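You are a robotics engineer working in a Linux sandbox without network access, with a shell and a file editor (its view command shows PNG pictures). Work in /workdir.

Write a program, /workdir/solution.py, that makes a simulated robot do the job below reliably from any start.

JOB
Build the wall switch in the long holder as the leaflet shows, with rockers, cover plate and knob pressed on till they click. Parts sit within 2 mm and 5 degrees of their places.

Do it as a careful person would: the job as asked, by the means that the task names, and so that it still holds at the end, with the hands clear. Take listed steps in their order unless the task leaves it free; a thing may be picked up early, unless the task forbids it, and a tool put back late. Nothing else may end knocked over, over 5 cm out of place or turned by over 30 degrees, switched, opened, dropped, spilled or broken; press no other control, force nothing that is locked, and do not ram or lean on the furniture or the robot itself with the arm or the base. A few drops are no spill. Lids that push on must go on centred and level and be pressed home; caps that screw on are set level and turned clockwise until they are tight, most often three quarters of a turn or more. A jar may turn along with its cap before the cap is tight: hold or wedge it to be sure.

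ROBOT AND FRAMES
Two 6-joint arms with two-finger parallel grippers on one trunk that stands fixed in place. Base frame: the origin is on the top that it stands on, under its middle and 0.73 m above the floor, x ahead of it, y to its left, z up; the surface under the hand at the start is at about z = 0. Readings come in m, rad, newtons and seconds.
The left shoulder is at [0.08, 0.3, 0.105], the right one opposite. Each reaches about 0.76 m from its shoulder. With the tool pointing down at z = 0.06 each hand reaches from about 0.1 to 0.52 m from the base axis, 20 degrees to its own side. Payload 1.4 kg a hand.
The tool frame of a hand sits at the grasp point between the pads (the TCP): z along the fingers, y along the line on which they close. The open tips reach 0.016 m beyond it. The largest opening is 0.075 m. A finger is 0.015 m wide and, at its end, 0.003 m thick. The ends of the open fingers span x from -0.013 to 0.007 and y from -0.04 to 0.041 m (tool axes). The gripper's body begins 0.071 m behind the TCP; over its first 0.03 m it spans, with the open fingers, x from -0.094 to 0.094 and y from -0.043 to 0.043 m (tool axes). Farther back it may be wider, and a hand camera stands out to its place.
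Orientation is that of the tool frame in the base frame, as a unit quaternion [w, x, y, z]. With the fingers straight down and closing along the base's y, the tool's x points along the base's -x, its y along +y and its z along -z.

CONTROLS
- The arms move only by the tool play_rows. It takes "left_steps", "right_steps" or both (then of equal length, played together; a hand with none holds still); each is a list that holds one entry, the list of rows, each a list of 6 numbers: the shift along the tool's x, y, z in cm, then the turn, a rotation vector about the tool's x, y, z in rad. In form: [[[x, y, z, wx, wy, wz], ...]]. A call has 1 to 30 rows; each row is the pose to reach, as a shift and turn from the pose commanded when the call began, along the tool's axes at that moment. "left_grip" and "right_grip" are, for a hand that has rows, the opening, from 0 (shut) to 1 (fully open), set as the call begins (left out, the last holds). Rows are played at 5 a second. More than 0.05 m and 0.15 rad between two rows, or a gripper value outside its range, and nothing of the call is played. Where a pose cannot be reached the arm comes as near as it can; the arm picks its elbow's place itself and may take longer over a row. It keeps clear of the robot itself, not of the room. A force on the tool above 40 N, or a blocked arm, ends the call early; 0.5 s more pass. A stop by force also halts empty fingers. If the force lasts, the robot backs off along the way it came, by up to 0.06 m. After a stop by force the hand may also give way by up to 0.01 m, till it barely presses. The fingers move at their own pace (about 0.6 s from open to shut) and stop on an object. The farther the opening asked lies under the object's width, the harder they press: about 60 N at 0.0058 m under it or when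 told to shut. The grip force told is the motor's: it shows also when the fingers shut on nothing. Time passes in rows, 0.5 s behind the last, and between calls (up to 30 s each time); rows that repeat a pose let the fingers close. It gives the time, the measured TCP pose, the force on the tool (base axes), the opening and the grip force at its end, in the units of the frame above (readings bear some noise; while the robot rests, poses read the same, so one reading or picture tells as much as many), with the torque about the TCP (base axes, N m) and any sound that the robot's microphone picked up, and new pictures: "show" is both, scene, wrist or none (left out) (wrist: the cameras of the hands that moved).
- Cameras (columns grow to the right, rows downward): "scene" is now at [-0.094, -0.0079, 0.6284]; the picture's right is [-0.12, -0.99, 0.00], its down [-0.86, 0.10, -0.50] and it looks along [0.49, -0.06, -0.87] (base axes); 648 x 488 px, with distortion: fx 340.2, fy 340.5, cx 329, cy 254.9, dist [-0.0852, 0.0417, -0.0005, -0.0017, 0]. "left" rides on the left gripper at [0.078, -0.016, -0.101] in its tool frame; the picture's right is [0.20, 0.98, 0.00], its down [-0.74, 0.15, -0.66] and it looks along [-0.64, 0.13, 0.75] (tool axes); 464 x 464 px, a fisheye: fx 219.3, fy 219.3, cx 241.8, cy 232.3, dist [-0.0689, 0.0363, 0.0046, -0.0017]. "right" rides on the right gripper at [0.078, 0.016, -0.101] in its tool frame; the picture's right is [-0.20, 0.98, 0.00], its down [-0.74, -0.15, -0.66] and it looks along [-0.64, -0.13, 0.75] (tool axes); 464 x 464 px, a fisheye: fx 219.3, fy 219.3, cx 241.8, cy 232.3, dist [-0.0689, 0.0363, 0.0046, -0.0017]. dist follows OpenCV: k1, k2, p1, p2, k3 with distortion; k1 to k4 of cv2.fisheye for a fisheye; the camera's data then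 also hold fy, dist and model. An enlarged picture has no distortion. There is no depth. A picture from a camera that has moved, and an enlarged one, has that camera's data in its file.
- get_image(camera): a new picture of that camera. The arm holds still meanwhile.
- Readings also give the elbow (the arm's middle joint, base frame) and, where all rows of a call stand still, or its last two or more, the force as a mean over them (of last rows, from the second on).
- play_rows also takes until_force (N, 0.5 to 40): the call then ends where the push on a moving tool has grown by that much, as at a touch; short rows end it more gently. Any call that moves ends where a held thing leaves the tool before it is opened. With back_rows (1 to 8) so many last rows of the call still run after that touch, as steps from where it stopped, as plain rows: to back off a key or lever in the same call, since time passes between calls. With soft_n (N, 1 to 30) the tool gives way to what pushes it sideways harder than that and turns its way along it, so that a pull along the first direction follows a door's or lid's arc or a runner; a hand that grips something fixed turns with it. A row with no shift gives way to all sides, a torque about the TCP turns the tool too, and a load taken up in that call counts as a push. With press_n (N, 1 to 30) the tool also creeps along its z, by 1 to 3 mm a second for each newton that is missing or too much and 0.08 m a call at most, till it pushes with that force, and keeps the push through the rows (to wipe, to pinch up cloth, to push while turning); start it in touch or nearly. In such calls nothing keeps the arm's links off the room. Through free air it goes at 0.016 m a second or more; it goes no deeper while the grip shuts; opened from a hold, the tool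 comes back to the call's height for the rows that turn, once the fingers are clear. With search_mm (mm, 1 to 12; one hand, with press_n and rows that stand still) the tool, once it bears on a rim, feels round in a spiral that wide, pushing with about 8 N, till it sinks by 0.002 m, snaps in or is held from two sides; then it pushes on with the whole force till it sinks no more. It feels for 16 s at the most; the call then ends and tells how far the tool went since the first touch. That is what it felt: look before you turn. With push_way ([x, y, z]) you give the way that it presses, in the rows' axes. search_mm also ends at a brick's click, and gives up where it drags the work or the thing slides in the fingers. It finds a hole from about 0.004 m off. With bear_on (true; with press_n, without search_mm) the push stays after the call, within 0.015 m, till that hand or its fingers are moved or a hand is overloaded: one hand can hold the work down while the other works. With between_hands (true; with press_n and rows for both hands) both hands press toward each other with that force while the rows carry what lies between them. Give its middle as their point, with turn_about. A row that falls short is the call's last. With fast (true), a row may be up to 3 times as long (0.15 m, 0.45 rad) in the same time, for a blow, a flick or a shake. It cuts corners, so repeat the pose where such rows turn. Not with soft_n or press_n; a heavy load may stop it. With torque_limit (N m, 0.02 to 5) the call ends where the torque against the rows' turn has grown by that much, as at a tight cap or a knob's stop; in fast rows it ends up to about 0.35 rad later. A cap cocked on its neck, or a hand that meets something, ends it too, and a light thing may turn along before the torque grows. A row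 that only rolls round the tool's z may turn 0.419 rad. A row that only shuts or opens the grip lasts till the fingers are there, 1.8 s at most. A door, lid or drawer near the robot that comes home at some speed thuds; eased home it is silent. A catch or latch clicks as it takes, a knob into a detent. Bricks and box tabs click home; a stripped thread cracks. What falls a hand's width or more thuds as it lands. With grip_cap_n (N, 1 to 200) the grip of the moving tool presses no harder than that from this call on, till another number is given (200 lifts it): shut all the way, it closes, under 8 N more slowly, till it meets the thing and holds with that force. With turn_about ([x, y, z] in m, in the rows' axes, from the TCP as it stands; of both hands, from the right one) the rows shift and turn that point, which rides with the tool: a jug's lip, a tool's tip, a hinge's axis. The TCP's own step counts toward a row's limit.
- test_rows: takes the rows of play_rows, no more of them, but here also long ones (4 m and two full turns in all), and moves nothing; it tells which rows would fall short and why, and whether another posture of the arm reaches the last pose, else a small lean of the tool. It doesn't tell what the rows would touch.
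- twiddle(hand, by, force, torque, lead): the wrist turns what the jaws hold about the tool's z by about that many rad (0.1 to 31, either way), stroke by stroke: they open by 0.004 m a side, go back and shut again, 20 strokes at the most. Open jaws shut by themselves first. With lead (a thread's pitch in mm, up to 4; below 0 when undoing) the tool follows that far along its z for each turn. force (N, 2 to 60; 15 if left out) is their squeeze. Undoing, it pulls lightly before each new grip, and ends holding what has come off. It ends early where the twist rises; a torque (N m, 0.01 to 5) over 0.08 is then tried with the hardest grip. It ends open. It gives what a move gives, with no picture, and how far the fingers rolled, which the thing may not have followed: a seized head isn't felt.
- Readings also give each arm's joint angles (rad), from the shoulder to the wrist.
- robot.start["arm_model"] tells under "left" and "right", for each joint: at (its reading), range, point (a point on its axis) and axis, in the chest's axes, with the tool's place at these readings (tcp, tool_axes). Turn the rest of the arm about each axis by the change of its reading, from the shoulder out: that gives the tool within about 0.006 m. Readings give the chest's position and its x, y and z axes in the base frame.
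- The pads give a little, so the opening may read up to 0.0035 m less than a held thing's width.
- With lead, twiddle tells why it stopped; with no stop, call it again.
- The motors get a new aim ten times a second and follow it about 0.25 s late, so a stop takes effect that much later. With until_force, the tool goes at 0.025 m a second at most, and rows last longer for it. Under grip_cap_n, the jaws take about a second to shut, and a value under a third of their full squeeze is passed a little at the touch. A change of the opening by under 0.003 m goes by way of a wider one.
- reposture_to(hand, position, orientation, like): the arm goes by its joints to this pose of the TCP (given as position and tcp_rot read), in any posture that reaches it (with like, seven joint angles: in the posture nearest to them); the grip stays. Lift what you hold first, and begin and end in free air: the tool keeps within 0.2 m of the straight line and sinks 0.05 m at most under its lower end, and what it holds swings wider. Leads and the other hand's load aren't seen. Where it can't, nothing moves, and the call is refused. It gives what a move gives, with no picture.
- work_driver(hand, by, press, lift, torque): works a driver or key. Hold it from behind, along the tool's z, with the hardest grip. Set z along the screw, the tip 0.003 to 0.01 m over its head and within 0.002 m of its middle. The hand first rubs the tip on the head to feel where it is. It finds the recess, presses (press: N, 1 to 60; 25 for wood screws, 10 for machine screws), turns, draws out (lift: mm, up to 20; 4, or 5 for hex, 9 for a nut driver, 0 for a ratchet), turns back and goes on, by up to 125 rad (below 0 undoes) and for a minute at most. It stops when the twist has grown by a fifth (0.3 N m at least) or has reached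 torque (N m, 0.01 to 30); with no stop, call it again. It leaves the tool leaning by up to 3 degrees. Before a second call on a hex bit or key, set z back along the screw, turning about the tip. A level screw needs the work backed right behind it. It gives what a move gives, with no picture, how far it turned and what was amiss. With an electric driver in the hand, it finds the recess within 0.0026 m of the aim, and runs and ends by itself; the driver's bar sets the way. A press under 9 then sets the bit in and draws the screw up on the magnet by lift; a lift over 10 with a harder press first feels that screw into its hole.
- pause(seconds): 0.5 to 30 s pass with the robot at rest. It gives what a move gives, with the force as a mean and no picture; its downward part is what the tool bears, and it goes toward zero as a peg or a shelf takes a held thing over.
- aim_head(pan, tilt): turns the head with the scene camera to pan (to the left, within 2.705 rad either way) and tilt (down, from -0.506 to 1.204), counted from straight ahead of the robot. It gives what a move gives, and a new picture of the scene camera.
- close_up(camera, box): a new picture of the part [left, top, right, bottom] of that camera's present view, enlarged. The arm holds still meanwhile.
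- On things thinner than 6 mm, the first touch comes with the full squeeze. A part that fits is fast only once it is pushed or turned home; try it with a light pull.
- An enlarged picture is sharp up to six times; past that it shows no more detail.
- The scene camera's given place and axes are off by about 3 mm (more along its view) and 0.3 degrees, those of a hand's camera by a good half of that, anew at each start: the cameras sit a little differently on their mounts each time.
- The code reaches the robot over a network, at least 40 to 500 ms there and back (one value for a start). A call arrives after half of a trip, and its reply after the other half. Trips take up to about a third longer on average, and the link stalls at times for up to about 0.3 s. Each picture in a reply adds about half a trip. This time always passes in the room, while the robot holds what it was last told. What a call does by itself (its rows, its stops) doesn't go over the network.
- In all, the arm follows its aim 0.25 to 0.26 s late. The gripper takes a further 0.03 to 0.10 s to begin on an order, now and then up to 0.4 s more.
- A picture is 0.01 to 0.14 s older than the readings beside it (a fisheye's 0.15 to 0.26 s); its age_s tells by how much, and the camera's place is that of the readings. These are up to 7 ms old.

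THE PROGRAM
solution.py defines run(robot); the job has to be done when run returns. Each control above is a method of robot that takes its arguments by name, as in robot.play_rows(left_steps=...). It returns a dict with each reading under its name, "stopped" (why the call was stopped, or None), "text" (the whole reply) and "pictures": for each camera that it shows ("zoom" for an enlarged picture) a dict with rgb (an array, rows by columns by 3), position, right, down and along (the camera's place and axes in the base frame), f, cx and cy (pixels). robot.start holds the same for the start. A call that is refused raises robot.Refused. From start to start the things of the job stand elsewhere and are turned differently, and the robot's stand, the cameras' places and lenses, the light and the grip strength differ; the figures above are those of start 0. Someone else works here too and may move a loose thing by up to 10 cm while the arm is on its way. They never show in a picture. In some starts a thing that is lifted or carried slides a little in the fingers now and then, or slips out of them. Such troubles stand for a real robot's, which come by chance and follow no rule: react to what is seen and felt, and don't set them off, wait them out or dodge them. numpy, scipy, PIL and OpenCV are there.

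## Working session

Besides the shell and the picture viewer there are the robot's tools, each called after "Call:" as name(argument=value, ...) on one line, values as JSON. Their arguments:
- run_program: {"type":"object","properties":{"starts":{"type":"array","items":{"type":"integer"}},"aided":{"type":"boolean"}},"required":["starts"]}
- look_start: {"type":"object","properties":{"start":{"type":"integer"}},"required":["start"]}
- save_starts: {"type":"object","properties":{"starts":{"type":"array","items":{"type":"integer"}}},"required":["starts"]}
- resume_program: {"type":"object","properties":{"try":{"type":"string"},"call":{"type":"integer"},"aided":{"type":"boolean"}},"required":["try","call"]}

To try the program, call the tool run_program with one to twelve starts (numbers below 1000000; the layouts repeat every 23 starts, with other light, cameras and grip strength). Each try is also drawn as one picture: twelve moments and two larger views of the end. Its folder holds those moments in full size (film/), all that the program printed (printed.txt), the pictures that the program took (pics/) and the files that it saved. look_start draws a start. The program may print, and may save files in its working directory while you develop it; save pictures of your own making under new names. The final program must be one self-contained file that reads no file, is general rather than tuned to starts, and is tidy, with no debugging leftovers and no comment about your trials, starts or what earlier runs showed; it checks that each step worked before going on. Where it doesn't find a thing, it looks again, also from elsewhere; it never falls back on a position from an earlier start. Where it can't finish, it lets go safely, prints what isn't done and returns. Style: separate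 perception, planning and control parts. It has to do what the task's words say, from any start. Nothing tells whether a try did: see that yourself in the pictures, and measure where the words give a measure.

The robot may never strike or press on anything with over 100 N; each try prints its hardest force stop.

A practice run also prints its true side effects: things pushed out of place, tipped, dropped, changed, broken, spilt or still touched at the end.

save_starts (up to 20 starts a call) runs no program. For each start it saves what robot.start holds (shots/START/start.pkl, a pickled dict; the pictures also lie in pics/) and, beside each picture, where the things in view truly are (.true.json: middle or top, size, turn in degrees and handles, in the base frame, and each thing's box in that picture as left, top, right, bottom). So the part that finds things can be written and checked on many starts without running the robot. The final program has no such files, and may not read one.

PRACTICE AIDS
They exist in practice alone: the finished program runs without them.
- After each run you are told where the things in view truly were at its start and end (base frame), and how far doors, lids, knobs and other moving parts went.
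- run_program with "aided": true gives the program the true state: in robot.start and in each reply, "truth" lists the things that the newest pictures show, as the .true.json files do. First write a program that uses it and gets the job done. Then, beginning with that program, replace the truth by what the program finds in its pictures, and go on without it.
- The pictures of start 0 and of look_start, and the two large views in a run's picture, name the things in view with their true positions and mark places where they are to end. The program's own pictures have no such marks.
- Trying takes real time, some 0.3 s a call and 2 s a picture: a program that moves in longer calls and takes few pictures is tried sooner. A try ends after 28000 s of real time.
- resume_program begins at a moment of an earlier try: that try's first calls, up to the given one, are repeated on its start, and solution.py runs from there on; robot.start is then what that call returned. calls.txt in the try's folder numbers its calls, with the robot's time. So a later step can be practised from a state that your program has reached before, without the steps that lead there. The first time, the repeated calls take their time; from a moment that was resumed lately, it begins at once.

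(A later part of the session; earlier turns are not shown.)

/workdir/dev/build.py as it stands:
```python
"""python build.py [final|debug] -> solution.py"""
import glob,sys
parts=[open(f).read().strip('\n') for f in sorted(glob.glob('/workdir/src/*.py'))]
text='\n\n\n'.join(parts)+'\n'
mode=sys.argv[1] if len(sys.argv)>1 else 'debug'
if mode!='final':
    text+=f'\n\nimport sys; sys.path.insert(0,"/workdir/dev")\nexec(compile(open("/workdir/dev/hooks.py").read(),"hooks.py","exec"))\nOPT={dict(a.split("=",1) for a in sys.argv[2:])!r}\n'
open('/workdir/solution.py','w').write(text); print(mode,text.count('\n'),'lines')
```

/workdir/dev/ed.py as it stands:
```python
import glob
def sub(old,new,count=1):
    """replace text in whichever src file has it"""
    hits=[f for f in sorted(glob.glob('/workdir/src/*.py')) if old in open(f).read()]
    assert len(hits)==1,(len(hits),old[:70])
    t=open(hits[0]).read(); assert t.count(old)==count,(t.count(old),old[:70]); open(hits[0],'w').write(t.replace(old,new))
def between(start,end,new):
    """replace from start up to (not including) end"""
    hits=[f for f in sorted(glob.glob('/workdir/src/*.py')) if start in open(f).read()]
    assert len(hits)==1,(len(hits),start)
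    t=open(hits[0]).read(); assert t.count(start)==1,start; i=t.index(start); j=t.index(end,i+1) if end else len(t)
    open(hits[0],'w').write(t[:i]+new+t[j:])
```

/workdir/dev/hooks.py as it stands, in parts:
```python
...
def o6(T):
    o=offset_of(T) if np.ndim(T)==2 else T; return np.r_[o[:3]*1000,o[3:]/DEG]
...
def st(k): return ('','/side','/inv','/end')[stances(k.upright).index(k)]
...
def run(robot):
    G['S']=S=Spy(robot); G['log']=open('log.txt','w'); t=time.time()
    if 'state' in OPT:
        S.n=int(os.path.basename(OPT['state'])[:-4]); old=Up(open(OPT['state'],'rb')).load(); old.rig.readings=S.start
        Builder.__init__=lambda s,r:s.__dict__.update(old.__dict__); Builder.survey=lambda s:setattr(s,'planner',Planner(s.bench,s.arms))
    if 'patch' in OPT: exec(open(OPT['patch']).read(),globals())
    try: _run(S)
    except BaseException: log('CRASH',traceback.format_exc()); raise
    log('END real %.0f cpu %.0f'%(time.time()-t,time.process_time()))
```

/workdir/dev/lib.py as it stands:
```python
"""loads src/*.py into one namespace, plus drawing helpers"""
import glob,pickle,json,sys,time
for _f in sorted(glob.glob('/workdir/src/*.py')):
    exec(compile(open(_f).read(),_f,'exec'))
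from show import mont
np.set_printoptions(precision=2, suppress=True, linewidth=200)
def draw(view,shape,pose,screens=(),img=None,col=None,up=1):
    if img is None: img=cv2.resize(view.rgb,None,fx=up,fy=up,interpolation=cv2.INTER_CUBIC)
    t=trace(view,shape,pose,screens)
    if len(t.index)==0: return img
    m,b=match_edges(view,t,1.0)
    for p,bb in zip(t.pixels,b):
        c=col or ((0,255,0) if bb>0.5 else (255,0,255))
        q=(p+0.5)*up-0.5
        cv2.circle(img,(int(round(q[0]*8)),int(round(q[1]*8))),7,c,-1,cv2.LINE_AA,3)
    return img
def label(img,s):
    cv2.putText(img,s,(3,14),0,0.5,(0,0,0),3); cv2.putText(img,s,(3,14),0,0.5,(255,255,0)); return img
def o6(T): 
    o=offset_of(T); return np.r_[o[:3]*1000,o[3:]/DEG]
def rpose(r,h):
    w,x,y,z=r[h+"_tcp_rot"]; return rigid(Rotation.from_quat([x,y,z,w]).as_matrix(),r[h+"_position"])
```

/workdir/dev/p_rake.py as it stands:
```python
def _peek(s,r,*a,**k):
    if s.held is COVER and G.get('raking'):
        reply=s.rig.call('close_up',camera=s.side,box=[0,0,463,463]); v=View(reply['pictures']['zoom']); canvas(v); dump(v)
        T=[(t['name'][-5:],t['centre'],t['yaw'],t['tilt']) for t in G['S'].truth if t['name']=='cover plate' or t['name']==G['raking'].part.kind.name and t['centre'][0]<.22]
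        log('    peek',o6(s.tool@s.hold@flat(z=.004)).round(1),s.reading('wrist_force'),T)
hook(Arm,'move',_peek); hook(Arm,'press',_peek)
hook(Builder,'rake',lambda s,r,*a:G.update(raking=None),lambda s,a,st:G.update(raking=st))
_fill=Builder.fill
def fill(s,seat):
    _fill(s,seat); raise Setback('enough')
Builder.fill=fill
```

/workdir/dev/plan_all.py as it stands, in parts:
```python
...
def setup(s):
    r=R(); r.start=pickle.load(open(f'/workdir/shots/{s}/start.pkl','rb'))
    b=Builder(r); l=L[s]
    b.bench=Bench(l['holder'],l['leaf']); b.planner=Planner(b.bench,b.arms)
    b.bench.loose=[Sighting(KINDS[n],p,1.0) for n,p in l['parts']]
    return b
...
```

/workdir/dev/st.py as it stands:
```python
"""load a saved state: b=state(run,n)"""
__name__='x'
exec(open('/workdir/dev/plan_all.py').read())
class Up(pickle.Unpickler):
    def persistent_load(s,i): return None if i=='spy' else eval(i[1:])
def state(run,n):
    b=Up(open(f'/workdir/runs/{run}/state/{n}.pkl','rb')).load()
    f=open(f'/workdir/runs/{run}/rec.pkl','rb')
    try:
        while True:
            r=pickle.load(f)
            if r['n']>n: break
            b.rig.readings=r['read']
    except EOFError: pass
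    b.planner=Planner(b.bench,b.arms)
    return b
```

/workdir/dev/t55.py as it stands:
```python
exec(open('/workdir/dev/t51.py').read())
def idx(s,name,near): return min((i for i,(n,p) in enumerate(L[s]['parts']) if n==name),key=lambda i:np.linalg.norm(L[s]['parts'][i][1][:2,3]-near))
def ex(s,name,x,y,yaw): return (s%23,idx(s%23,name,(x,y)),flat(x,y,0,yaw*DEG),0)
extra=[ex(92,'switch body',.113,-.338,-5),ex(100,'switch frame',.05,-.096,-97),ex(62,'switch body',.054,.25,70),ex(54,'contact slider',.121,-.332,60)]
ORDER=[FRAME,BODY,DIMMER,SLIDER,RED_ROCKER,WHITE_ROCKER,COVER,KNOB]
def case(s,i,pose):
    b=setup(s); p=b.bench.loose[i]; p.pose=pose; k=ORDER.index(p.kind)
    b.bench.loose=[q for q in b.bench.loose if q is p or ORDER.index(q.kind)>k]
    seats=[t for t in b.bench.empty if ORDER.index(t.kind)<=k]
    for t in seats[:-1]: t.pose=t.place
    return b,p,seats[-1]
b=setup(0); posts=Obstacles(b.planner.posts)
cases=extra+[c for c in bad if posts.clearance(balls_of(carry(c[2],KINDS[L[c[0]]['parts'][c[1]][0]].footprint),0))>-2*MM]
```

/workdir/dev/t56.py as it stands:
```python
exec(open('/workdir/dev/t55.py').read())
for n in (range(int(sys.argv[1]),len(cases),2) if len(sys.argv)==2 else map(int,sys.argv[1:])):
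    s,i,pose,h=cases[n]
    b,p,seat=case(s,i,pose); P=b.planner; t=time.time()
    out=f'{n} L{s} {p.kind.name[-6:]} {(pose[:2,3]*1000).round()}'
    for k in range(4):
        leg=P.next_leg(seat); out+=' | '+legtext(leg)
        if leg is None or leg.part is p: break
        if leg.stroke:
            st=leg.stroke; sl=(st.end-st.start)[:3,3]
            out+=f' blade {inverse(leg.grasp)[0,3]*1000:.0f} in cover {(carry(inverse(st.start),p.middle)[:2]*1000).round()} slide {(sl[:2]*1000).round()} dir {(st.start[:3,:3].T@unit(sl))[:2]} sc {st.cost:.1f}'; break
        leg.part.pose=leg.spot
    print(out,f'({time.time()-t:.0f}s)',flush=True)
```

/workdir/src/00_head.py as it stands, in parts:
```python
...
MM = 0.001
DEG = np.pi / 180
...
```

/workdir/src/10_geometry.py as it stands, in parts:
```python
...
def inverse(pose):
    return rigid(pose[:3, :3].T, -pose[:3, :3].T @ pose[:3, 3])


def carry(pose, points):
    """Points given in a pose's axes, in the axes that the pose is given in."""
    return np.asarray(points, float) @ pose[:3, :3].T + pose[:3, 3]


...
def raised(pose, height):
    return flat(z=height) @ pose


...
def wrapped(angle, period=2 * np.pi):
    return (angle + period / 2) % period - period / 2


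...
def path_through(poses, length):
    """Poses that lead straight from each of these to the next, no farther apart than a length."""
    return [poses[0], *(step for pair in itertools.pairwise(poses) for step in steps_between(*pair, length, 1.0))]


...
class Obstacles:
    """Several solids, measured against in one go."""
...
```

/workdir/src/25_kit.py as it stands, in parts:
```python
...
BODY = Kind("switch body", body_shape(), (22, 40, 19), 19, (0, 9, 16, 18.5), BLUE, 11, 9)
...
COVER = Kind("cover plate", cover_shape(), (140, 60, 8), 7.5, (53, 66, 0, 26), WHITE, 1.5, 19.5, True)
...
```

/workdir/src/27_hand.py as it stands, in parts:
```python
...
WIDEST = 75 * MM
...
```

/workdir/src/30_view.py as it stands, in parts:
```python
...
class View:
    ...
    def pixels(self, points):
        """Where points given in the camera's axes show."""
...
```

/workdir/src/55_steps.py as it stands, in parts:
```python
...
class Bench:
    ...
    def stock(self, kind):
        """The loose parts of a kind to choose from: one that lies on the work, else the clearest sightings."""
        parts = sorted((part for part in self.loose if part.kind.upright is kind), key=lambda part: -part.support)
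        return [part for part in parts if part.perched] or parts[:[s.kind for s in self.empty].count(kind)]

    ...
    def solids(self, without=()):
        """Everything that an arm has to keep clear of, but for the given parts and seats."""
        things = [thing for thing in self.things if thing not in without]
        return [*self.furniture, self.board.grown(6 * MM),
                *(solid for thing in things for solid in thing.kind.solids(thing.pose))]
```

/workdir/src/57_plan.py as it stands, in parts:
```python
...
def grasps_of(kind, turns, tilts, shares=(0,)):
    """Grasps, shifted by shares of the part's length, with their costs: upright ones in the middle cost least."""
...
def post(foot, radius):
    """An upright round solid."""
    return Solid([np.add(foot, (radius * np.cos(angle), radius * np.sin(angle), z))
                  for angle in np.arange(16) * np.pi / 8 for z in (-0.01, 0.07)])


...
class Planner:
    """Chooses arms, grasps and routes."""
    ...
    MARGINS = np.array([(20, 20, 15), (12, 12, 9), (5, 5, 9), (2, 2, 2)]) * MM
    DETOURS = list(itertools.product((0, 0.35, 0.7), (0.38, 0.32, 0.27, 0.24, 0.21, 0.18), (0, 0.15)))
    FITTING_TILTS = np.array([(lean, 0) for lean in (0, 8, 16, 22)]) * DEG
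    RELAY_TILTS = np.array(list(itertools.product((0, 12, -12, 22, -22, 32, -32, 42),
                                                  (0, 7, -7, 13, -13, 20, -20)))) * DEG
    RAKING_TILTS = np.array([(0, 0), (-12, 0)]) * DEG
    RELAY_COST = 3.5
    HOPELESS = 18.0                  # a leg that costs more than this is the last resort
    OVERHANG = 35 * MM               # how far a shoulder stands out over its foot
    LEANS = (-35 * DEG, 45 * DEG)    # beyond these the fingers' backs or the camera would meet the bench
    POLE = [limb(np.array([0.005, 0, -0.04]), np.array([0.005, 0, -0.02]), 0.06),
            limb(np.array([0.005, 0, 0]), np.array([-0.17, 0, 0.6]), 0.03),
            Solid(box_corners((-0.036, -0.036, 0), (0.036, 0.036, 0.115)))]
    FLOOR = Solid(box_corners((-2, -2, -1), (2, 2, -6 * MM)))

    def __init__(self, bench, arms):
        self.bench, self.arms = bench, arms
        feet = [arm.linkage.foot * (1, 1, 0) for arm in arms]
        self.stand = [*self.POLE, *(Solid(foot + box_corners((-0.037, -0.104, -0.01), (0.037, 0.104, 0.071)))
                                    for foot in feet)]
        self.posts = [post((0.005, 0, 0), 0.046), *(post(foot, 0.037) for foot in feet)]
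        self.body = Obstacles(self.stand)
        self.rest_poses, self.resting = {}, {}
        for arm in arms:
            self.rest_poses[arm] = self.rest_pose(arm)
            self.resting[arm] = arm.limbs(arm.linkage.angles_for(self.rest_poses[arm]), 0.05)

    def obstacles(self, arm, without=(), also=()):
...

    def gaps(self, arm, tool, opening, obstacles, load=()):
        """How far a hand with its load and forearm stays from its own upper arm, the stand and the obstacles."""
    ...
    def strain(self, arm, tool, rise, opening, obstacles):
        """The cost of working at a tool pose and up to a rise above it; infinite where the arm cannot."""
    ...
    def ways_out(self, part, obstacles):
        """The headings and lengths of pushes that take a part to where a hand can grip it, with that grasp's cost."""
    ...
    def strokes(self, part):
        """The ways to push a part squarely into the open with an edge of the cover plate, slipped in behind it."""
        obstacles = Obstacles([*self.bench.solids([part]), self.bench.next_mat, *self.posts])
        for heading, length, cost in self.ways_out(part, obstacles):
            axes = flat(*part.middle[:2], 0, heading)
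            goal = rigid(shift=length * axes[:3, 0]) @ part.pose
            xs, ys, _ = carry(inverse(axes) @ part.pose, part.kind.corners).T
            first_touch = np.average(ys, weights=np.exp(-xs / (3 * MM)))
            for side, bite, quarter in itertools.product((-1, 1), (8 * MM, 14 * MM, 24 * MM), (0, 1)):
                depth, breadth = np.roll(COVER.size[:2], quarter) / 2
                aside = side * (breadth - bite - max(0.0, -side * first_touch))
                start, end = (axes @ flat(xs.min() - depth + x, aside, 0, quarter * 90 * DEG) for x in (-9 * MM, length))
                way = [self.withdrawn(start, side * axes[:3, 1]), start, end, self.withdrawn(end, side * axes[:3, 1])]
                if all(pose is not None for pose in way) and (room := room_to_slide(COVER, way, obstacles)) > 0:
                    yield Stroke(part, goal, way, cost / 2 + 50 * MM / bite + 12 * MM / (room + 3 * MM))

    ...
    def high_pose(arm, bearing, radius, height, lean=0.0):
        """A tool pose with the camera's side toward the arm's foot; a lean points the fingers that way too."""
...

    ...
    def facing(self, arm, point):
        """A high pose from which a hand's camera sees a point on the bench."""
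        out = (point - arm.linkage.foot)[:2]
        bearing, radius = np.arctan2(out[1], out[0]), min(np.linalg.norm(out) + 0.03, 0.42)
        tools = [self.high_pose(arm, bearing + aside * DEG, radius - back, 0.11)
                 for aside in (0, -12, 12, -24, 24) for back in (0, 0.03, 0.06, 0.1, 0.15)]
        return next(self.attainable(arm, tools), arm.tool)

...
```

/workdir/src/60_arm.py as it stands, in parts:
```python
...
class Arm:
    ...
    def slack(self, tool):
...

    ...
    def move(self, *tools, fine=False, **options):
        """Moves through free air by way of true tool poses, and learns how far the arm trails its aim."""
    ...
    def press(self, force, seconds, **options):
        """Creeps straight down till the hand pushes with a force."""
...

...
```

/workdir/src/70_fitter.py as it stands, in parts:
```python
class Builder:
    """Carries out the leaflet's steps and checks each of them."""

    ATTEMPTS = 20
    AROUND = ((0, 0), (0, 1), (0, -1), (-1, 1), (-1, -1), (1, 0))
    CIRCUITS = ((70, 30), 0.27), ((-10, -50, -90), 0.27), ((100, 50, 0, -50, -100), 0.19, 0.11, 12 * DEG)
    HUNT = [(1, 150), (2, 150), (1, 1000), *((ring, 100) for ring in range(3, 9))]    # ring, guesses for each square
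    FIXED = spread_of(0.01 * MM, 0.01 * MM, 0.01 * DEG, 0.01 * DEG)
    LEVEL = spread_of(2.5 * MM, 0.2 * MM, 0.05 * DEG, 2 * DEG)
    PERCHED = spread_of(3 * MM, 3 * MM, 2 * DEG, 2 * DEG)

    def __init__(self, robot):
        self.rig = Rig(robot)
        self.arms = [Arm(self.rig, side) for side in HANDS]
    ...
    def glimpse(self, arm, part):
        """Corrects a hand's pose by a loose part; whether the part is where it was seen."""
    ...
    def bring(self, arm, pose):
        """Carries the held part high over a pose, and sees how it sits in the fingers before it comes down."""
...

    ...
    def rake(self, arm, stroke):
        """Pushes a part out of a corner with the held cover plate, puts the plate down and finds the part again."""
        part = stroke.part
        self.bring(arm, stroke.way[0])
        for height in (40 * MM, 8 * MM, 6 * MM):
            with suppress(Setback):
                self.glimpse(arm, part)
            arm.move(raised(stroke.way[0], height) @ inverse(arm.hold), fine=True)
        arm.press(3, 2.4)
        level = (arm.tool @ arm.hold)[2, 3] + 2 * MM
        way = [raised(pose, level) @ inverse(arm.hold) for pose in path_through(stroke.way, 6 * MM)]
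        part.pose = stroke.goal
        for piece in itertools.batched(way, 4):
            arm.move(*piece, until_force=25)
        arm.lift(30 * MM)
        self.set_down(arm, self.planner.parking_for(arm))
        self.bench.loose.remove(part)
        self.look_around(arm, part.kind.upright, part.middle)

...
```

```bash
cd /workdir && grep -v "find \[\]\|tumbled\|locate\|watch" runs/030_start92/log.txt | head -44 | cut -c1-230
```

```text
221 388.8 rest left [0.16 0.47 0.15]
221 388.8 rest right [ 0.09 -0.5   0.15]
221 388.8 == 4 switch body
221 388.8 LEG right whi 208,-341 0.94 turn 90 lean -0 cant 0 open 39 cost 0.0 RELAY [ 160. -120.   90.] 46.1s
232 441.6   got 22.8 hold [ 0.   0.2  0.6 -0.3  0.  -0. ] err [-2.   1.2  1.4 -2.7 -2.4  1.1]
234 445.7   bring [0.91] hold [ 0.1 -0.1  0.9 -0.6 -0.1 -0. ]
239 455.1   set down []
239 455.1 LEG right plate 180,-0 1.00 turn 180 lean -12 cant 0 open 75 cost 1.1 STROKE [[207, -280, -5], [177, -278, -5], [170, -346, -5], [200, -349, -5]] blade 50 part to [ 110. -391.] cost 7.2 53.2s
248 505.7   got 58.9 hold [-0.   0.   1.3 -0.  -0.1 -0. ] err [-11.4   7.4   0.5   0.8  -1.2   1.1]
250 512.0     peek [ 208.5 -281.6   87.3   -0.2    0.5   -4.8] [1.5, -0.8, 0.4] [(' body', [0.113, -0.338, 0.01], -5.0, 0), ('plate', [0.216, -0.285, 0.088], -6.0, 1)]
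251 512.0   bring [0.83] hold [ 0.1 -0.1  0.8 -0.3 -0.6  0. ]
252 512.0   glimpse True [0.96] jump [-3.8  1.8 -2.9 -0.2 -0.7  0.3]
254 516.2     peek [ 207.2 -278.4   45.3   -0.2   -0.3   -6.2] [0.2, -0.8, 0.7] [(' body', [0.113, -0.338, 0.01], -5.0, 0), ('plate', [0.21, -0.283, 0.046], -7.0, 1)]
255 516.2   glimpse True [0.95] jump [-0.1  0.2 -0.6  0.1  0.   0.1]
257 519.6     peek [ 206.1 -280.6   12.3    0.     0.1   -4.9] [-0.3, 0.1, 0.9] [(' body', [0.113, -0.338, 0.01], -5.0, 0), ('plate', [0.209, -0.285, 0.012], -5.0, 1)]
258 519.6   glimpse True [0.98] jump [-0.3  0.  -0.1  0.  -0.1  0.1]
260 523.1     peek [ 205.6 -279.9    8.8    0.1    0.2   -5.4] [-1.7, 0.9, 0.2] [(' body', [0.113, -0.338, 0.01], -5.0, 0), ('plate', [0.208, -0.284, 0.009], -6.0, 2)]
262 526.7     peek [ 205.5 -279.9    6.2    0.2    0.4   -5.4] [1.1, 0.4, 4.4] [(' body', [0.113, -0.338, 0.01], -5.0, 0), ('plate', [0.208, -0.285, 0.006], -6.0, 2)]
264 529.0     peek [ 188.8 -278.9    7.5    0.1   -0.2   -4.7] [1.7, -0.1, -0.9] [(' body', [0.113, -0.338, 0.01], -5.0, 0), ('plate', [0.191, -0.284, 0.007], -5.0, 1)]
266 531.4     peek [ 175.4 -287.3    7.     0.2   -0.2   -6.2] [1.6, 0.4, -0.5] [(' body', [0.113, -0.338, 0.01], -5.0, 0), ('plate', [0.178, -0.291, 0.007], -7.0, 1)]
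268 533.7     peek [ 174.7 -312.3    7.8    0.2   -0.1   -5.3] [0.2, 0.3, -0.5] [(' body', [0.111, -0.359, 0.01], -6.0, 0), ('plate', [0.178, -0.315, 0.008], -6.0, 1)]
270 536.0     peek [ 172.7 -335.     8.3   -0.2   -0.2   -5.2] [-2.2, 0.2, 0.2] [(' body', [0.109, -0.382, 0.01], -6.0, 0), ('plate', [0.176, -0.338, 0.009], -6.0, 1)]
272 538.3     peek [ 181.3 -348.     8.6   -0.2   -0.2   -5.2] [-2.4, 1.3, -1.0] [(' body', [0.108, -0.394, 0.01], -7.0, 0), ('plate', [0.184, -0.351, 0.009], -6.0, 1)]
274 540.5     peek [ 199.9 -349.3    8.    -0.1    0.2   -4.9] [-2.3, 0.7, -0.2] [(' body', [0.108, -0.394, 0.01], -8.0, 0), ('plate', [0.203, -0.354, 0.008], -5.0, 2)]
276 542.5     peek [ 199.2 -349.4   38.    -0.1    0.5   -4.9] [0.1, 0.0, -1.7] [(' body', [0.108, -0.394, 0.01], -8.0, 0), ('plate', [0.202, -0.353, 0.038], -5.0, 2)]
276 542.5   park  [160. -40.   0.   0.   0.   0.] lean -13
278 549.9     peek [160.  -40.9  89.3   0.1  -0.2   0.2] [-2.1, -2.0, -0.8] [(' body', [0.108, -0.394, 0.01], -8.0, 0), ('plate', [0.165, -0.045, 0.089], 0.0, 1)]
279 549.9   bring [0.92] hold [ 0.4 -0.3  0.7 -0.  -0.9  0.1]
281 552.3     peek [161.9 -39.9  24.9   0.    0.1  -0.1] [-0.4, 0.5, 0.6] [(' body', [0.108, -0.394, 0.01], -8.0, 0), ('plate', [0.167, -0.043, 0.025], -1.0, 1)]
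283 553.9     peek [160.7 -40.4  10.7   0.1   0.1  -0.1] [0.8, -0.4, 1.4] [(' body', [0.108, -0.394, 0.01], -8.0, 0), ('plate', [0.166, -0.044, 0.01], -1.0, 1)]
285 557.5     peek [159.7 -40.3   6.2   0.4   0.4  -0.1] [0.6, 1.8, 4.8] [(' body', [0.108, -0.394, 0.01], -8.0, 0), ('plate', [0.166, -0.044, 0.006], -1.0, 2)]
287 561.2   set down []
294 563.5   RAKED
294 563.5 LEG None 0.0s
296 574.2    find ['plate 166,-42 0.97', 'plate 595,-96 0.67', 'plate 540,-56 0.60', 'plate 120,435 0.54', 'plate 576,-237 0.51', 'plate 322,-3 0.51']
297 574.2    find ['plate 164,-43 0.94']
299 574.2    find ['whi 161,-123 0.88']
302 574.2    find ['red 320,-248 0.98', 'whi 396,-238 0.95']
303 574.2    find ['body 322,10 0.76', 'module 158,-121 0.84', 'slider 418,-99 0.91', 'slider 203,-165 0.81', 'red 320,-248 0.99', 'whi 396,-238 0.96']
304 574.2    find ['body 322,35 0.85', 'body 322,10 0.80', 'module 404,66 0.95', 'whi 320,-16 0.71']
306 574.2    find ['slider 428,-340 0.75', 'whi 396,-238 0.93']
307 574.2    find ['slider 418,-99 0.74', 'whi 396,-238 0.90']
308 574.2    find ['module 404,66 0.94']
309 574.2 HEAD SCAN 10 ['plate 164,-43 0.94', 'red 320,-248 0.99', 'knob 330,-173 0.99', 'whi 396,-238 0.96', 'module 404,66 0.95', 'whi 161,-123 0.94', 'slider 418,-99 0.91', 'slider 203,-165 0.81', 'slider 428,-340 0.75', 'slide
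```

```bash
cd /workdir && grep -v "find \[\|tumbled\|watch" runs/030_start92/log.txt | awk '$1>=309 && $1<=350' | cut -c1-260
```

```text
309 574.2 HEAD SCAN 10 ['plate 164,-43 0.94', 'red 320,-248 0.99', 'knob 330,-173 0.99', 'whi 396,-238 0.96', 'module 404,66 0.95', 'whi 161,-123 0.94', 'slider 418,-99 0.91', 'slider 203,-165 0.81', 'slider 428,-340 0.75', 'slider 72,320 0.71'] missing ['swit
321 606.1 SEARCHED 11 missing []
321 606.1 LEG right body 107,-392 0.93 turn 1 lean -12 cant 7 open 56 cost 10.0 RELAY [220.  40.   0.] 6.9s
322 619.4    #  right hand out of reach, approached as far as the arm can: row 16 (row 16: the arm would meet the robot's body; short by 0.003 m and 0.017 rad)
323 619.4   locate [0.98] miss [ 0.2  1.6 78.   0.4 -0.3 -0.1] moved [-0.4  0.   0.1] jump [-2.1 -0.6 -1.1  0.2 -0.8 -0. ]
325 623.3   locate [0.98] miss [-1.7 -0.3 28.3  0.2 -0.1  0.2] moved [ 0.1 -0.1 -0.1] jump [-0.2  0.  -0.1 -0.  -0.  -0. ]
326 624.9    #  right hand out of reach, approached as far as the arm can: row 1 (row 1: the arm would meet the robot's body; short by 0.008 m and 0.017 rad)
327 626.1 !! SETBACK in move : the right arm was stopped: it has no room there []
327 626.1 LEG right body 107,-392 0.93 turn 4 lean -32 cant 7 open 56 cost 13.8 RELAY [200.  40. 120.] 6.6s
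328 635.0    #  right hand out of reach, approached as far as the arm can: row 7 (row 7: joint 4 at its end (1 is at the shoulder); short by 0.008 m and 0.035 rad)
329 635.0   locate [0.89] miss [-4.5  1.9 70.4  4.3  3.7  0. ] moved [-0.5 -0.2  0.2] jump [-0.8 -0.2 -0.6  0.  -0.4  0. ]
331 638.9   locate [0.96] miss [ 1.9  1.3 30.   0.7 -0.1  0.1] moved [-0.1  0.6 -0.3] jump [-1.3  0.   0.3 -0.  -0.4 -0. ]
333 642.1   locate [0.97] miss [-1.1 -0.2 -0.4  0.1  0.1  0. ] moved [-0.1 -0.1 -0.1] jump [-0.4 -0.2 -0.4  0.1 -0.2  0. ]
335 645.4   got 39.8 hold [ 1.3 -1.6  0.7 -7.  -0.2  0. ] err [-3.2 -1.4  5.1  1.4 -3.4  1.7]
337 651.1   bring [0.97] hold [ 1.3 -1.8  0.7 -6.8 -0.3  0.3]
342 660.5   set down []
342 660.5 LEG right body 198,44 1.00 turn 180 lean -0 cant 0 open 56 cost 0.0 0.2s
345 671.4   locate [0.97] miss [ 2.3  2.  71.5  0.4  1.6 -0.2] moved [-3.6  0.2  0.3] jump [-0.9  1.5  2.3 -0.3  0.7 -0.3]
347 675.2   locate [1.0] miss [ 2.2 -1.9 28.2 -0.2  0.2 -0. ] moved [-1.3  0.6 -0. ] jump [ 0.6  0.1  0.3  0.   0.5 -0.1]
349 678.3   locate [1.0] miss [-2.   0.6  1.6  0.   0.4 -0. ] moved [0.  0.2 0.1] jump [ 0.9  0.5  0.2 -0.1  0.3 -0. ]
```

```bash
cd /workdir && export OMP_NUM_THREADS=1 OPENBLAS_NUM_THREADS=1 && cat > dev/t54.py <<'E'
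__name__='x'
exec(open('/workdir/dev/plan_all.py').read())
b=setup(0); a=b.arms[0]
for r,h,l in ((.19,.11,12),(.19,.145,10),(.19,.145,8),(.17,.145,8),(.17,.145,6),(.16,.15,5),(.15,.15,0)):
    t=b.planner.high_pose(a,0,r,h,l*DEG); c=t@a.mount; print(r,h,l,round(a.slack(t),3),b.planner.gaps(a,t,WIDEST,b.planner.obstacles(a))[0].round(3),c[:3,3],b.rig.lenses['left'].pixels(carry(inverse(c),[(.09,.3,.019),(.095,.27,.019),(.095,.33,.019)])).round().tolist())
E
python dev/t54.py
```

```text
0.19 0.11 12 0.126 0.04 [0.2  0.28 0.23] [[271.0, 29.0], [238.0, 27.0], [301.0, 42.0]]
0.19 0.145 10 0.011 0.041 [0.19 0.28 0.26] [[267.0, 36.0], [239.0, 35.0], [293.0, 47.0]]
0.19 0.145 8 0.035 0.041 [0.19 0.28 0.26] [[269.0, 31.0], [239.0, 30.0], [296.0, 43.0]]
0.17 0.145 8 0.03 0.033 [0.17 0.28 0.26] [[265.0, 47.0], [236.0, 45.0], [292.0, 58.0]]
0.17 0.145 6 0.051 0.033 [0.16 0.28 0.25] [[267.0, 42.0], [236.0, 40.0], [294.0, 54.0]]
0.16 0.15 5 0.036 0.029 [0.15 0.28 0.26] [[265.0, 49.0], [235.0, 47.0], [292.0, 60.0]]
0.15 0.15 0 0.076 0.025 [0.13 0.28 0.25] [[266.0, 46.0], [235.0, 44.0], [294.0, 58.0]]
```

```bash
cd /workdir && export OMP_NUM_THREADS=1 OPENBLAS_NUM_THREADS=1 && cat > dev/e.py <<'E'
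exec(open('/workdir/dev/ed.py').read())
sub("((100, 50, 0, -50, -100), 0.19, 0.11, 12 * DEG)","((100, 50, 0, -50, -85), *Planner.AT_FOOT)")
sub('''    LEANS =''','''    AT_FOOT = 0.17, 0.145, 6 * DEG   # radius, height and lean from which a hand sees the bench at its own foot
    LEANS =''')
sub('''        tools = [self.high_pose(arm, bearing + aside * DEG, radius - back, 0.11)
                 for aside in (0, -12, 12, -24, 24) for back in (0, 0.03, 0.06, 0.1, 0.15)]
''','''        stands = [(radius - back, 0.11) for back in (0, 0.03, 0.06, 0.1, 0.15)] if radius > 0.15 else [self.AT_FOOT]
        tools = [self.high_pose(arm, bearing + aside * DEG, *stand) for aside in (0, -12, 12, -24, 24) for stand in stands]
''')
sub("way, cost / 2 + 50 * MM","way, cost + 50 * MM")
E
python dev/e.py; sed -i 's/if s.held is COVER and G.get(.raking.):/if s.held is COVER and G.get("raking") and G.get("tag")=="rake":/' dev/p_rake.py; python dev/build.py debug state=/workdir/runs/023_start62/state/170.pkl patch=/workdir/dev/p_rake.py
```

```text
debug 2497 lines
```

Call:
resume_program(try="023_start62", call=170, aided=true)

```text
start 62: the program crashed; ended at 372 s after 19 calls; force stops 0; side effects: wall rocker is still touched; picture: runs/031_start62/film.png
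truly, at the start (base frame, m): switch frame middle [0.198, 0.376, 0.006], turned 89.0 degrees; switch body middle [0.142, 0.22, 0.01], turned -111.0 degrees; contact slider middle [0.281, 0.062, 0.006], turned -43.0 degrees; switch body middle [0.38, -0.181, 0.01], turned 150.0 degrees; contact slider middle [0.33, 0.056, 0.006], turned -93.0 degrees; switch body middle [0.098, -0.034, 0.01], turned 53.0 degrees; contact slider middle [0.279, 0.349, 0.006], turned -14.0 degrees; dimmer module middle [0.219, -0.122, 0.015], turned -88.0 degrees; red rocker middle [0.098, 0.094, 0.006], turned 141.0 degrees; white rocker middle [0.27, -0.186, 0.006], turned 82.0 degrees; white rocker middle [0.18, 0.153, 0.006], turned -108.0 degrees; cover plate middle [0.294, 0.525, 0.004], turned -95.0 degrees; dimmer knob middle [0.425, 0.052, 0.008], turned -112.0 degrees; contact deck middle [0.37, -0.27, 0.008], turned -85.0 degrees; contact deck middle [0.465, -0.27, 0.008], turned -96.0 degrees; front plate middle [0.37, -0.39, 0.009], turned -95.0 degrees
truly, at the end (base frame, m): switch frame middle [0.315, 0.195, 0.017], turned 90.0 degrees; switch body middle [0.055, 0.249, 0.01], turned -112.0 degrees; contact slider middle [0.281, 0.062, 0.006], turned -43.0 degrees; contact slider middle [0.33, 0.056, 0.006], turned -93.0 degrees; switch body middle [0.314, 0.208, 0.024], turned -90.0 degrees; contact slider middle [0.279, 0.349, 0.006], turned -14.0 degrees; dimmer module middle [0.219, -0.122, 0.015], turned -88.0 degrees; red rocker middle [0.196, 0.235, 0.007], turned 90.0 degrees; white rocker middle [0.27, -0.186, 0.006], turned 82.0 degrees; white rocker middle [0.18, 0.153, 0.006], turned -108.0 degrees; cover plate middle [0.294, 0.525, 0.004], turned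 -95.0 degrees; dimmer knob middle [0.425, 0.052, 0.008], turned -112.0 degrees; rear plate middle [0.275, -0.39, 0.041], turned -86.0 degrees; contact deck middle [0.275, -0.27, 0.008], turned -93.0 degrees; front plate middle [0.37, -0.39, 0.009], turned -95.0 degrees; contact deck middle [0.37, -0.27, 0.008], turned -85.0 degrees
^^^^^^
  File "solution.py", line 2389, in set_down
    self.bench.note([Sighting(kind, flat(*pose[:2, 3], 0, yaw_of(pose)), 1.0)])
    ~~~~~~~~~~~~~~~^^^^^^^^^^^^^^^^^^^^^^^^^^^^^^^^^^^^^^^^^^^^^^^^^^^^^^^^^^^^
  File "solution.py", line 1276, in note
    fresh = [part for part in sightings if self.covers(part.pose[:3, 3]) and not self.refutes(part)
                                                                                 ~~~~~~~~~~~~^^^^^^
  File "solution.py", line 1271, in refutes
    return sum(old.kind is part.kind and same_spot(old, part) for old in self.unseen) >= self.patience
                                                                         ^^^^^^^^^^^
AttributeError: 'Bench' object has no attribute 'unseen'

During handling of the above exception, another exception occurred:

Traceback (most recent call last):
  File "hooks.py", line 132, in run
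    try: _run(S)
         ~~~~^^^
  File "solution.py", line 2490, in run
    builder.finish()
    ~~~~~~~~~~~~~~^^
  File "hooks.py", line 66, in g
    try: r=f(s,*a,**k)
           ~^^^^^^^^^^
  File "solution.py", line 2474, in finish
    self.recover()
    ~~~~~~~~~~~~^^
  File "hooks.py", line 66, in g
    try: r=f(s,*a,**k)
           ~^^^^^^^^^^
  File "solution.py", line 2417, in recover
    self.set_down(arm, self.planner.parking_for(arm))
    ~~~~~~~~~~~~~^^^^^^^^^^^^^^^^^^^^^^^^^^^^^^^^^^^^
  File "hooks.py", line 66, in g
    try: r=f(s,*a,**k)
           ~^^^^^^^^^^
  File "hooks.py", line 66, in g
    try: r=f(s,*a,**k)
           ~^^^^^^^^^^
  File "solution.py", line 2389, in set_down
    self.bench.note([Sighting(kind, flat(*pose[:2, 3], 0, yaw_of(pose)), 1.0)])
    ~~~~~~~~~~~~~~~^^^^^^^^^^^^^^^^^^^^^^^^^^^^^^^^^^^^^^^^^^^^^^^^^^^^^^^^^^^^
  File "solution.py", line 1276, in note
    fresh = [part for part in sightings if self.covers(part.pose[:3, 3]) and not self.refutes(part)
                                                                                 ~~~~~~~~~~~~^^^^^^
  File "solution.py", line 1271, in refutes
    return sum(old.kind is part.kind and same_spot(old, part) for old in self.unseen) >= self.patience
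                                                                         ^^^^^^^^^^^
AttributeError: 'Bench' object has no attribute 'unseen'
```

```bash
cd /workdir && grep -v "find \[\]\|tumbled\|locate\|watch" runs/031_start62/log.txt | head -50 | cut -c1-210
```

```text
170 307.5 rest left [0.09 0.5  0.15]
170 307.5 rest right [ 0.09 -0.5   0.15]
170 307.5 == 4 switch body
170 307.5 LEG left red 96,94 0.86 turn 0 lean -0 cant 0 open 56 cost 0.0 RELAY [220. 220.  60.] 48.1s
178 349.9   got 39.5 hold [ 1.4 -0.  -0.4  0.  -0.  -0. ] err [ -1.2 -15.4   2.    2.4  -4.1  -4.5]
180 354.8   bring [0.96] hold [ 1.2 -0.1 -0.3 -0.   1.1 -0.3]
184 361.3   park  [200. 240.   0.  -0.  -0.  90.] lean -1
186 366.6   bring [0.9] hold [ 1.1 -0.  -0.3 -0.1  1.1 -0.3]
189 372.1 CRASH Traceback (most recent call last):
  File "solution.py", line 2486, in run
    builder.build()
    ~~~~~~~~~~~~~^^
  File "solution.py", line 2468, in build
    self.fill(seat)
    ~~~~~~~~~^^^^^^
  File "<string>", line 10, in fill
  File "hooks.py", line 66, in g
    try: r=f(s,*a,**k)
           ~^^^^^^^^^^
  File "solution.py", line 2458, in fill
    self.advance(leg, seat)
    ~~~~~~~~~~~~^^^^^^^^^^^
  File "hooks.py", line 66, in g
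    try: r=f(s,*a,**k)
           ~^^^^^^^^^^
  File "solution.py", line 2441, in advance
    self.set_down(arm, leg.spot)
    ~~~~~~~~~~~~~^^^^^^^^^^^^^^^
  File "hooks.py", line 66, in g
    try: r=f(s,*a,**k)
           ~^^^^^^^^^^
  File "hooks.py", line 66, in g
    try: r=f(s,*a,**k)
           ~^^^^^^^^^^
  File "solution.py", line 2389, in set_down
    self.bench.note([Sighting(kind, flat(*pose[:2, 3], 0, yaw_of(pose)), 1.0)])
    ~~~~~~~~~~~~~~~^^^^^^^^^^^^^^^^^^^^^^^^^^^^^^^^^^^^^^^^^^^^^^^^^^^^^^^^^^^^
  File "solution.py", line 1276, in note
    fresh = [part for part in sightings if self.covers(part.pose[:3, 3]) and not self.refutes(part)
                                                                                 ~~~~~~~~~~~~^^^^^^
  File "solution.py", line 1271, in refutes
    return sum(old.kind is part.kind and same_spot(old, part) for old in self.unseen) >= self.patience
                                                                         ^^^^^^^^^^^
AttributeError: 'Bench' object has no attribute 'unseen'

During handling of the above exception, another exception occurred:

Traceback (most recent call last):
  File "hooks.py", line 132, in run
    try: _run(S)
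```

```bash
cd /workdir && export OMP_NUM_THREADS=1 OPENBLAS_NUM_THREADS=1 && sed -i 's/old.rig.readings=S.start$/old.rig.readings=S.start; old.bench.__dict__.setdefault("unseen",[]); old.bench.__dict__.setdefault("patience",2)/' dev/hooks.py && cat > dev/t57.py <<'E'
exec(open('/workdir/dev/st.py').read())
b=state(sys.argv[1],int(sys.argv[2])); P=b.planner; p=b.bench.stock(BODY)[0]; cover=b.bench.stock(COVER)[0]; print(o6(p.pose))
b.bench.loose.remove(cover)
if len(sys.argv)>3: b.bench.loose=[p]
ob=Obstacles([*b.bench.solids([p]), b.bench.next_mat, *P.posts])
W=list(P.ways_out(p,ob)); print([(round(wrapped(h)/DEG),l,round(c)) for h,l,c in W])
P.ways_out=lambda *a:W
S=sorted(P.strokes(p),key=cost_of); print(len(S))
a=b.arms[0]; ob=P.obstacles(a,[p],[P.FLOOR,b.bench.next_mat])
for s in S[:5]:
    print([o6(w)[[0,1,5]].round().astype(int).tolist() for w in s.way],round(s.cost,1))
    for g,_ in grasps_of(COVER,(0,np.pi),[(0,0)],(-.38,.38)):
        if inverse(g)[0,3]>0 and P.gaps(a,s.way[1]@g,.06,ob)[0]>-.03: print('    ',[(round(a.slack(w@g),2),(P.gaps(a,w@g,.06,ob)*1000).round().astype(int).tolist(),round(P.strain(a,w@g,.04,.06,ob),1)) for w in s.way])
E
(python dev/t57.py 023_start62 170 >/tmp/a0 & python dev/t57.py 023_start62 170 alone > /tmp/a1; wait); cat /tmp/a0 /tmp/a1 | sed 's/np.float64//g'
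```

```text
[ 56.42 253.25   0.     0.     0.    68.4 ]
[(-172, 0.06, 12), (-127, 0.09, 8), (-112, 0.09, 8), (-112, 0.12, 2), (-112, 0.15, 2), (-97, 0.09, 6), (-97, 0.12, 1), (-97, 0.15, 1), (-82, 0.09, 6), (-82, 0.12, 1), (-82, 0.15, 2), (-67, 0.09, 5), (-67, 0.12, 1), (-67, 0.15, 1), (-52, 0.06, 7), (-52, 0.09, 1), (-52, 0.12, 0), (-52, 0.15, 0), (-37, 0.06, 10), (-37, 0.09, 3), (-37, 0.12, 1), (-37, 0.15, 2), (-22, 0.06, 8), (-22, 0.09, 4), (-22, 0.12, 1), (-22, 0.15, 0)]
1
[[167, 202, -172], [160, 246, -172], [92, 236, -172], [99, 192, -172]] 21.1
     [((0.59), [57, 38, 7], 0.0), ((0.58), [21, 38, 7], (0.4)), ((0.47), [1, 29, 7], inf), ((0.54), [24, 36, -2], inf)]
[ 56.42 253.25   0.     0.     0.    68.4 ]
[(-172, 0.06, 12), (-127, 0.09, 8), (-112, 0.09, 8), (-112, 0.12, 2), (-112, 0.15, 2), (-97, 0.09, 6), (-97, 0.12, 1), (-97, 0.15, 1), (-82, 0.09, 6), (-82, 0.12, 1), (-82, 0.15, 0), (-67, 0.09, 5), (-67, 0.12, 1), (-67, 0.15, 0), (-52, 0.06, 7), (-52, 0.09, 1), (-52, 0.12, 0), (-52, 0.15, 0), (-37, 0.06, 10), (-37, 0.09, 3), (-37, 0.12, 1), (-37, 0.15, 0), (-22, 0.06, 8), (-22, 0.09, 4), (-22, 0.12, 1), (-22, 0.15, 0)]
2
[[133, 156, -82], [127, 201, -82], [58, 191, -82], [65, 146, -82]] 21.0
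     [((0.6), [36, 38, 7], 0.0), ((0.59), [0, 36, 7], inf), ((0.59), [1, 2, 7], inf), ((0.6), [36, -9, 7], inf)]
[[167, 202, -172], [160, 246, -172], [92, 236, -172], [99, 192, -172]] 21.1
     [((0.59), [57, 38, 7], 0.0), ((0.58), [21, 38, 7], (0.4)), ((0.47), [1, 29, 7], inf), ((0.54), [24, 36, 7], 0.0)]
```

```bash
cd /workdir && export OMP_NUM_THREADS=1 OPENBLAS_NUM_THREADS=1 && cat > dev/e.py <<'E'
exec(open('/workdir/dev/ed.py').read())
sub("post((0.005, 0, 0), 0.046), *(post(foot, 0.037)","post((0.005, 0, 0), 0.043), *(post(foot, 0.032)")
sub("OVERHANG = 35 * MM","OVERHANG = 42 * MM")
sub("(8 * MM, 14 * MM, 24 * MM)","(6 * MM, 10 * MM, 15 * MM, 24 * MM)")
sub("12 * MM / (room + 3 * MM))","25 * MM / (room + 3 * MM))")
between('''        part = stroke.part
        self.bring(arm, stroke.way[0])''','''        for piece in''','''        part = stroke.part
        way = [inverse(part.pose) @ pose for pose in path_through(stroke.way, 6 * MM)]
        self.bring(arm, part.pose @ way[0])
        for height in (40 * MM, 8 * MM, 6 * MM):
            with suppress(Setback):
                self.glimpse(arm, part)
            arm.move(raised(part.pose @ way[0], height) @ inverse(arm.hold), fine=True)
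        arm.press(3, 2.4)
        level = (arm.tool @ arm.hold)[2, 3] + 1.5 * MM
        tools = [raised(part.pose @ pose, level) @ inverse(arm.hold) for pose in way]
        part.pose = stroke.goal
''')
sub("itertools.batched(way, 4)","itertools.batched(tools, 4)")
E
python dev/e.py; python dev/build.py debug state=/workdir/runs/023_start62/state/170.pkl patch=/workdir/dev/p_rake.py
sed -i "s/st=leg.stroke; sl=.*/st=leg.stroke/; s/out+=f' blade.*/out+=f' blade {inverse(leg.grasp)[0,3]*1000:.0f} in cover {(carry(inverse(st.way[1]),p.middle)[:2]*1000).round()} to {(st.goal[:2,3]*1000).round()} sc {st.cost:.1f}'; break/" dev/t56.py
(nohup python dev/t56.py 0 > /tmp/a0 2>&1 &) ; (nohup python dev/t56.py 1 > /tmp/a1 2>&1 &)
```

```text
debug 2498 lines
```

Call:
resume_program(try="023_start62", call=170, aided=true)

```text
start 62: the program ran to its end; ended at 1146 s after 142 calls; force stops 0; side effects: none; picture: runs/032_start62/film.png
truly, at the start (base frame, m): switch frame middle [0.198, 0.376, 0.006], turned 89.0 degrees; switch body middle [0.142, 0.22, 0.01], turned -111.0 degrees; contact slider middle [0.281, 0.062, 0.006], turned -43.0 degrees; switch body middle [0.38, -0.181, 0.01], turned 150.0 degrees; contact slider middle [0.33, 0.056, 0.006], turned -93.0 degrees; switch body middle [0.098, -0.034, 0.01], turned 53.0 degrees; contact slider middle [0.279, 0.349, 0.006], turned -14.0 degrees; dimmer module middle [0.219, -0.122, 0.015], turned -88.0 degrees; red rocker middle [0.098, 0.094, 0.006], turned 141.0 degrees; white rocker middle [0.27, -0.186, 0.006], turned 82.0 degrees; white rocker middle [0.18, 0.153, 0.006], turned -108.0 degrees; cover plate middle [0.294, 0.525, 0.004], turned -95.0 degrees; dimmer knob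 middle [0.425, 0.052, 0.008], turned -112.0 degrees; contact deck middle [0.37, -0.27, 0.008], turned -85.0 degrees; contact deck middle [0.465, -0.27, 0.008], turned -96.0 degrees; front plate middle [0.37, -0.39, 0.009], turned -95.0 degrees
truly, at the end (base frame, m): switch frame middle [0.315, 0.195, 0.017], turned 90.0 degrees; switch body middle [0.055, 0.249, 0.01], turned -112.0 degrees; contact slider middle [0.281, 0.062, 0.006], turned -43.0 degrees; switch body middle [0.314, 0.233, 0.024], turned -90.0 degrees; contact slider middle [0.33, 0.056, 0.006], turned -93.0 degrees; switch body middle [0.314, 0.208, 0.024], turned -90.0 degrees; contact slider middle [0.279, 0.349, 0.006], turned -14.0 degrees; dimmer module middle [0.219, -0.122, 0.015], turned -88.0 degrees; red rocker middle [0.098, 0.094, 0.006], turned 141.0 degrees; white rocker middle [0.27, -0.186, 0.006], turned 82.0 degrees; white rocker middle [0.18, 0.153, 0.006], turned -108.0 degrees; cover plate middle [0.194, 0.274, 0.004], turned -89.0 degrees; dimmer knob middle [0.425, 0.052, 0.008], turned -112.0 degrees; rear plate middle [0.275, -0.39, 0.041], turned -86.0 degrees; contact deck middle [0.275, -0.27, 0.008], turned -93.0 degrees; front plate middle [0.37, -0.39, 0.009], turned -95.0 degrees
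switch body: the cover plate is not where it was seen
switch body: the left arm was stopped: it has no room there
switch body: the left arm was stopped: it has no room there
switch body: the left arm was stopped: it has no room there
switch body: the left arm was stopped: it has no room there
switch body: the left arm was stopped: it has no room there
switch body: the left arm was stopped: it has no room there
switch body: the left arm was stopped: it has no room there
switch body: the left arm was stopped: it has no room there
switch body: the left arm was stopped: it has no room there
switch body: the left arm was stopped: it has no room there
switch body: the left arm was stopped: it has no room there
switch body: the left arm was stopped: it has no room there
switch body: the left arm has no clear way
switch body: the left arm has no clear way
switch body: the left arm has no clear way
switch body: the left arm has no clear way
switch body: the left arm has no clear way
switch body: the left arm has no clear way
Stopped: the switch body could not be fitted.
Not fitted: switch body, dimmer module, contact slider, contact slider, contact slider, red rocker, white rocker, white rocker, cover plate, dimmer knob
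```

```bash
cd /workdir && grep -v "find \[\]\|tumbled\|locate\|watch" runs/032_start62/log.txt | head -44 | cut -c1-210
```

```text
170 307.5 rest left [0.09 0.5  0.15]
170 307.5 rest right [ 0.09 -0.5   0.15]
170 307.5 == 4 switch body
170 307.5 LEG left plate 305,500 0.86 turn 0 lean -12 cant 0 open 75 cost 1.8 STROKE [[167, 204, -172], [160, 248, -172], [92, 238, -172], [98, 194, -172]] blade 50 part to [ -3. 244.] cost 27.5 59.6s
176 353.8    find ['plate 296,521 0.98']
176 353.8 LEG left plate 296,521 0.98 turn 180 lean -0 cant 0 open 75 cost 3.5 RELAY [240. -20.   0.] 58.5s
184 397.3   got 58.8 hold [-1.   0.   0.3  0.  -0.1  0. ] err [-11.9  -0.5  -0.5   2.4  -3.1  -4.4]
187 405.1   bring [0.92] hold [-0.6 -0.3  0.5  0.2 -0.2  0.2]
192 412.9   set down []
192 412.9 LEG left plate 241,-18 1.00 turn 0 lean -12 cant 0 open 75 cost 0.0 STROKE [[167, 204, -172], [160, 248, -172], [92, 238, -172], [98, 194, -172]] blade 50 part to [ -3. 244.] cost 27.0 55.7s
203 467.5   got 59.1 hold [-0.4 -0.   0.9  0.  -0.2  0. ] err [-9.6  2.7 -1.6 -3.3  0.8 -4.8]
203 467.5    route left [0.22 0.21 0.1 ] [0.02 0.02 0.01] None 7.1s
203 467.5    route left [0.22 0.21 0.1 ] [0.01 0.01 0.01] None 11.1s
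203 467.5    route left [0.22 0.21 0.1 ] [0.01 0.01 0.01] None 14.8s
206 506.4   bring [0.65, 0.66, 0.66] hold [-0.3  0.5  0.9 -0.2 -0.2  0. ]
207 506.4   glimpse True [0.91] jump [-3.1 -1.4  1.3  0.5 -0.8  0.4]
209 510.2     peek [ 165.2  201.2   46.4   -0.7    0.3 -171.5] [1.6, 0.4, 2.3] [(' body', [0.055, 0.249, 0.01], -112.0, 0), ('plate', [0.164, 0.199, 0.053], 9.0, 5)]
210 510.2   glimpse True [0.85] jump [-0.1 -1.3 -0.5  0.6 -0.   0.4]
212 513.0     peek [ 169.6  194.4   10.3    0.9   -1.4 -171.8] [2.5, -2.5, 0.9] [(' body', [0.055, 0.249, 0.01], -112.0, 0), ('plate', [0.17, 0.193, 0.024], 9.0, 12)]
213 513.0   glimpse True [0.8] jump [-0.4 -1.7 -1.6  0.5 -0.1  0.1]
215 515.8     peek [ 170.   194.6    8.8    1.5   -1.3 -171.1] [-0.1, -2.8, 0.8] [(' body', [0.055, 0.249, 0.01], -112.0, 0), ('plate', [0.169, 0.194, 0.021], 10.0, 12)]
217 518.9     peek [ 169.5  194.6    6.5    1.1   -1.5 -171.1] [2.3, -2.7, 5.9] [(' body', [0.055, 0.249, 0.01], -112.0, 0), ('plate', [0.169, 0.194, 0.019], 10.0, 12)]
219 520.6     peek [ 169.9  199.3    7.8    0.7   -3.6 -167.9] [2.5, -7.2, 4.9] [(' body', [0.055, 0.249, 0.01], -112.0, 0), ('plate', [0.17, 0.198, 0.02], 13.0, 12)]
221 522.9     peek [ 170.8  213.8    8.5   -0.2   -4.  -163.6] [1.7, -14.8, -0.8] [(' body', [0.055, 0.249, 0.01], -112.0, 0), ('plate', [0.171, 0.208, 0.02], 21.0, 12)]
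223 525.5     peek [ 171.   226.3    1.4    7.8   -6.8 -168.3] [11.4, -16.1, 2.4] [(' body', [0.055, 0.249, 0.01], -112.0, 0), ('plate', [0.171, 0.212, 0.02], 23.0, 12)]
224 526.5    #  left hand out of reach, approached as far as the arm can: row 1 (row 1: the arm would meet the robot's body; short by 0.024 m and 0.105 rad)
224 526.5 !! SETBACK in move : the left arm was stopped: it has no room there []
241 651.0 HUNTED ['plate 134,243 0.73'] truth [([0.131, 0.238, 0.004], 63.0, 0)]
241 651.0 LEG left body -3,244 0.77 turn -95 lean -21 cant -13 open 31 cost 16.2 RELAY [240.   0.  90.] 12.1s
243 688.5    route left [-0.02  0.25  0.1 ] [0.02 0.02 0.01] 36 5.4s
245 704.3    #  left hand out of reach, approached as far as the arm can: row 16 (row 16: joint 4 at its end (1 is at the shoulder); short by 0.007 m and 0.07 rad)
246 705.5 !! SETBACK in move : the left arm was stopped: it has no room there []
246 705.5 LEG left plate 134,243 0.73 turn 0 lean -32 cant 0 open 69 cost 18.2 RELAY [ 200.  -40. -150.] 74.4s
248 743.6    #  left hand out of reach, approached as far as the arm can: row 5 (row 5: joint 4 at its end (1 is at the shoulder); short by 0.007 m and 0.035 rad)
258 785.5   got 59.1 hold [ 0.2 -0.   0.2 -0.   0.1 -0. ] err [-14.3   2.5   1.8   1.8  -4.8  -2.5]
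259 786.7    #  left hand out of reach, approached as far as the arm can: row 3 (row 3: joint 4 at its end (1 is at the shoulder); short by 0.019 m and 0.14 rad)
260 788.5 !! SETBACK in move : the left arm was stopped: it has no room there []
261 789.7   park  [200. 280.   0.   0.  -0. -90.] lean -32
262 794.5    #  left hand out of reach, approached as far as the arm can: row 1 (row 1: joint 4 at its end (1 is at the shoulder); short by 0.003 m and 0.0 rad)
263 795.5    #  left hand out of reach, approached as far as the arm can: row 2 (row 2: the arm would meet the robot's body; short by 0.011 m and 0.035 rad)
263 795.5 !! SETBACK in move : the left arm was stopped: it has no room there []
264 796.3    #  left hand out of reach, approached as far as the arm can: row 1 (row 1: joint 4 at its end (1 is at the shoulder); short by 0.006 m and 0.0 rad)
264 796.3 !! SETBACK in move : the left arm was stopped: it has no room there []
264 796.3   park  [200. 280.   0.   0.  -0. -90.] lean -32
```

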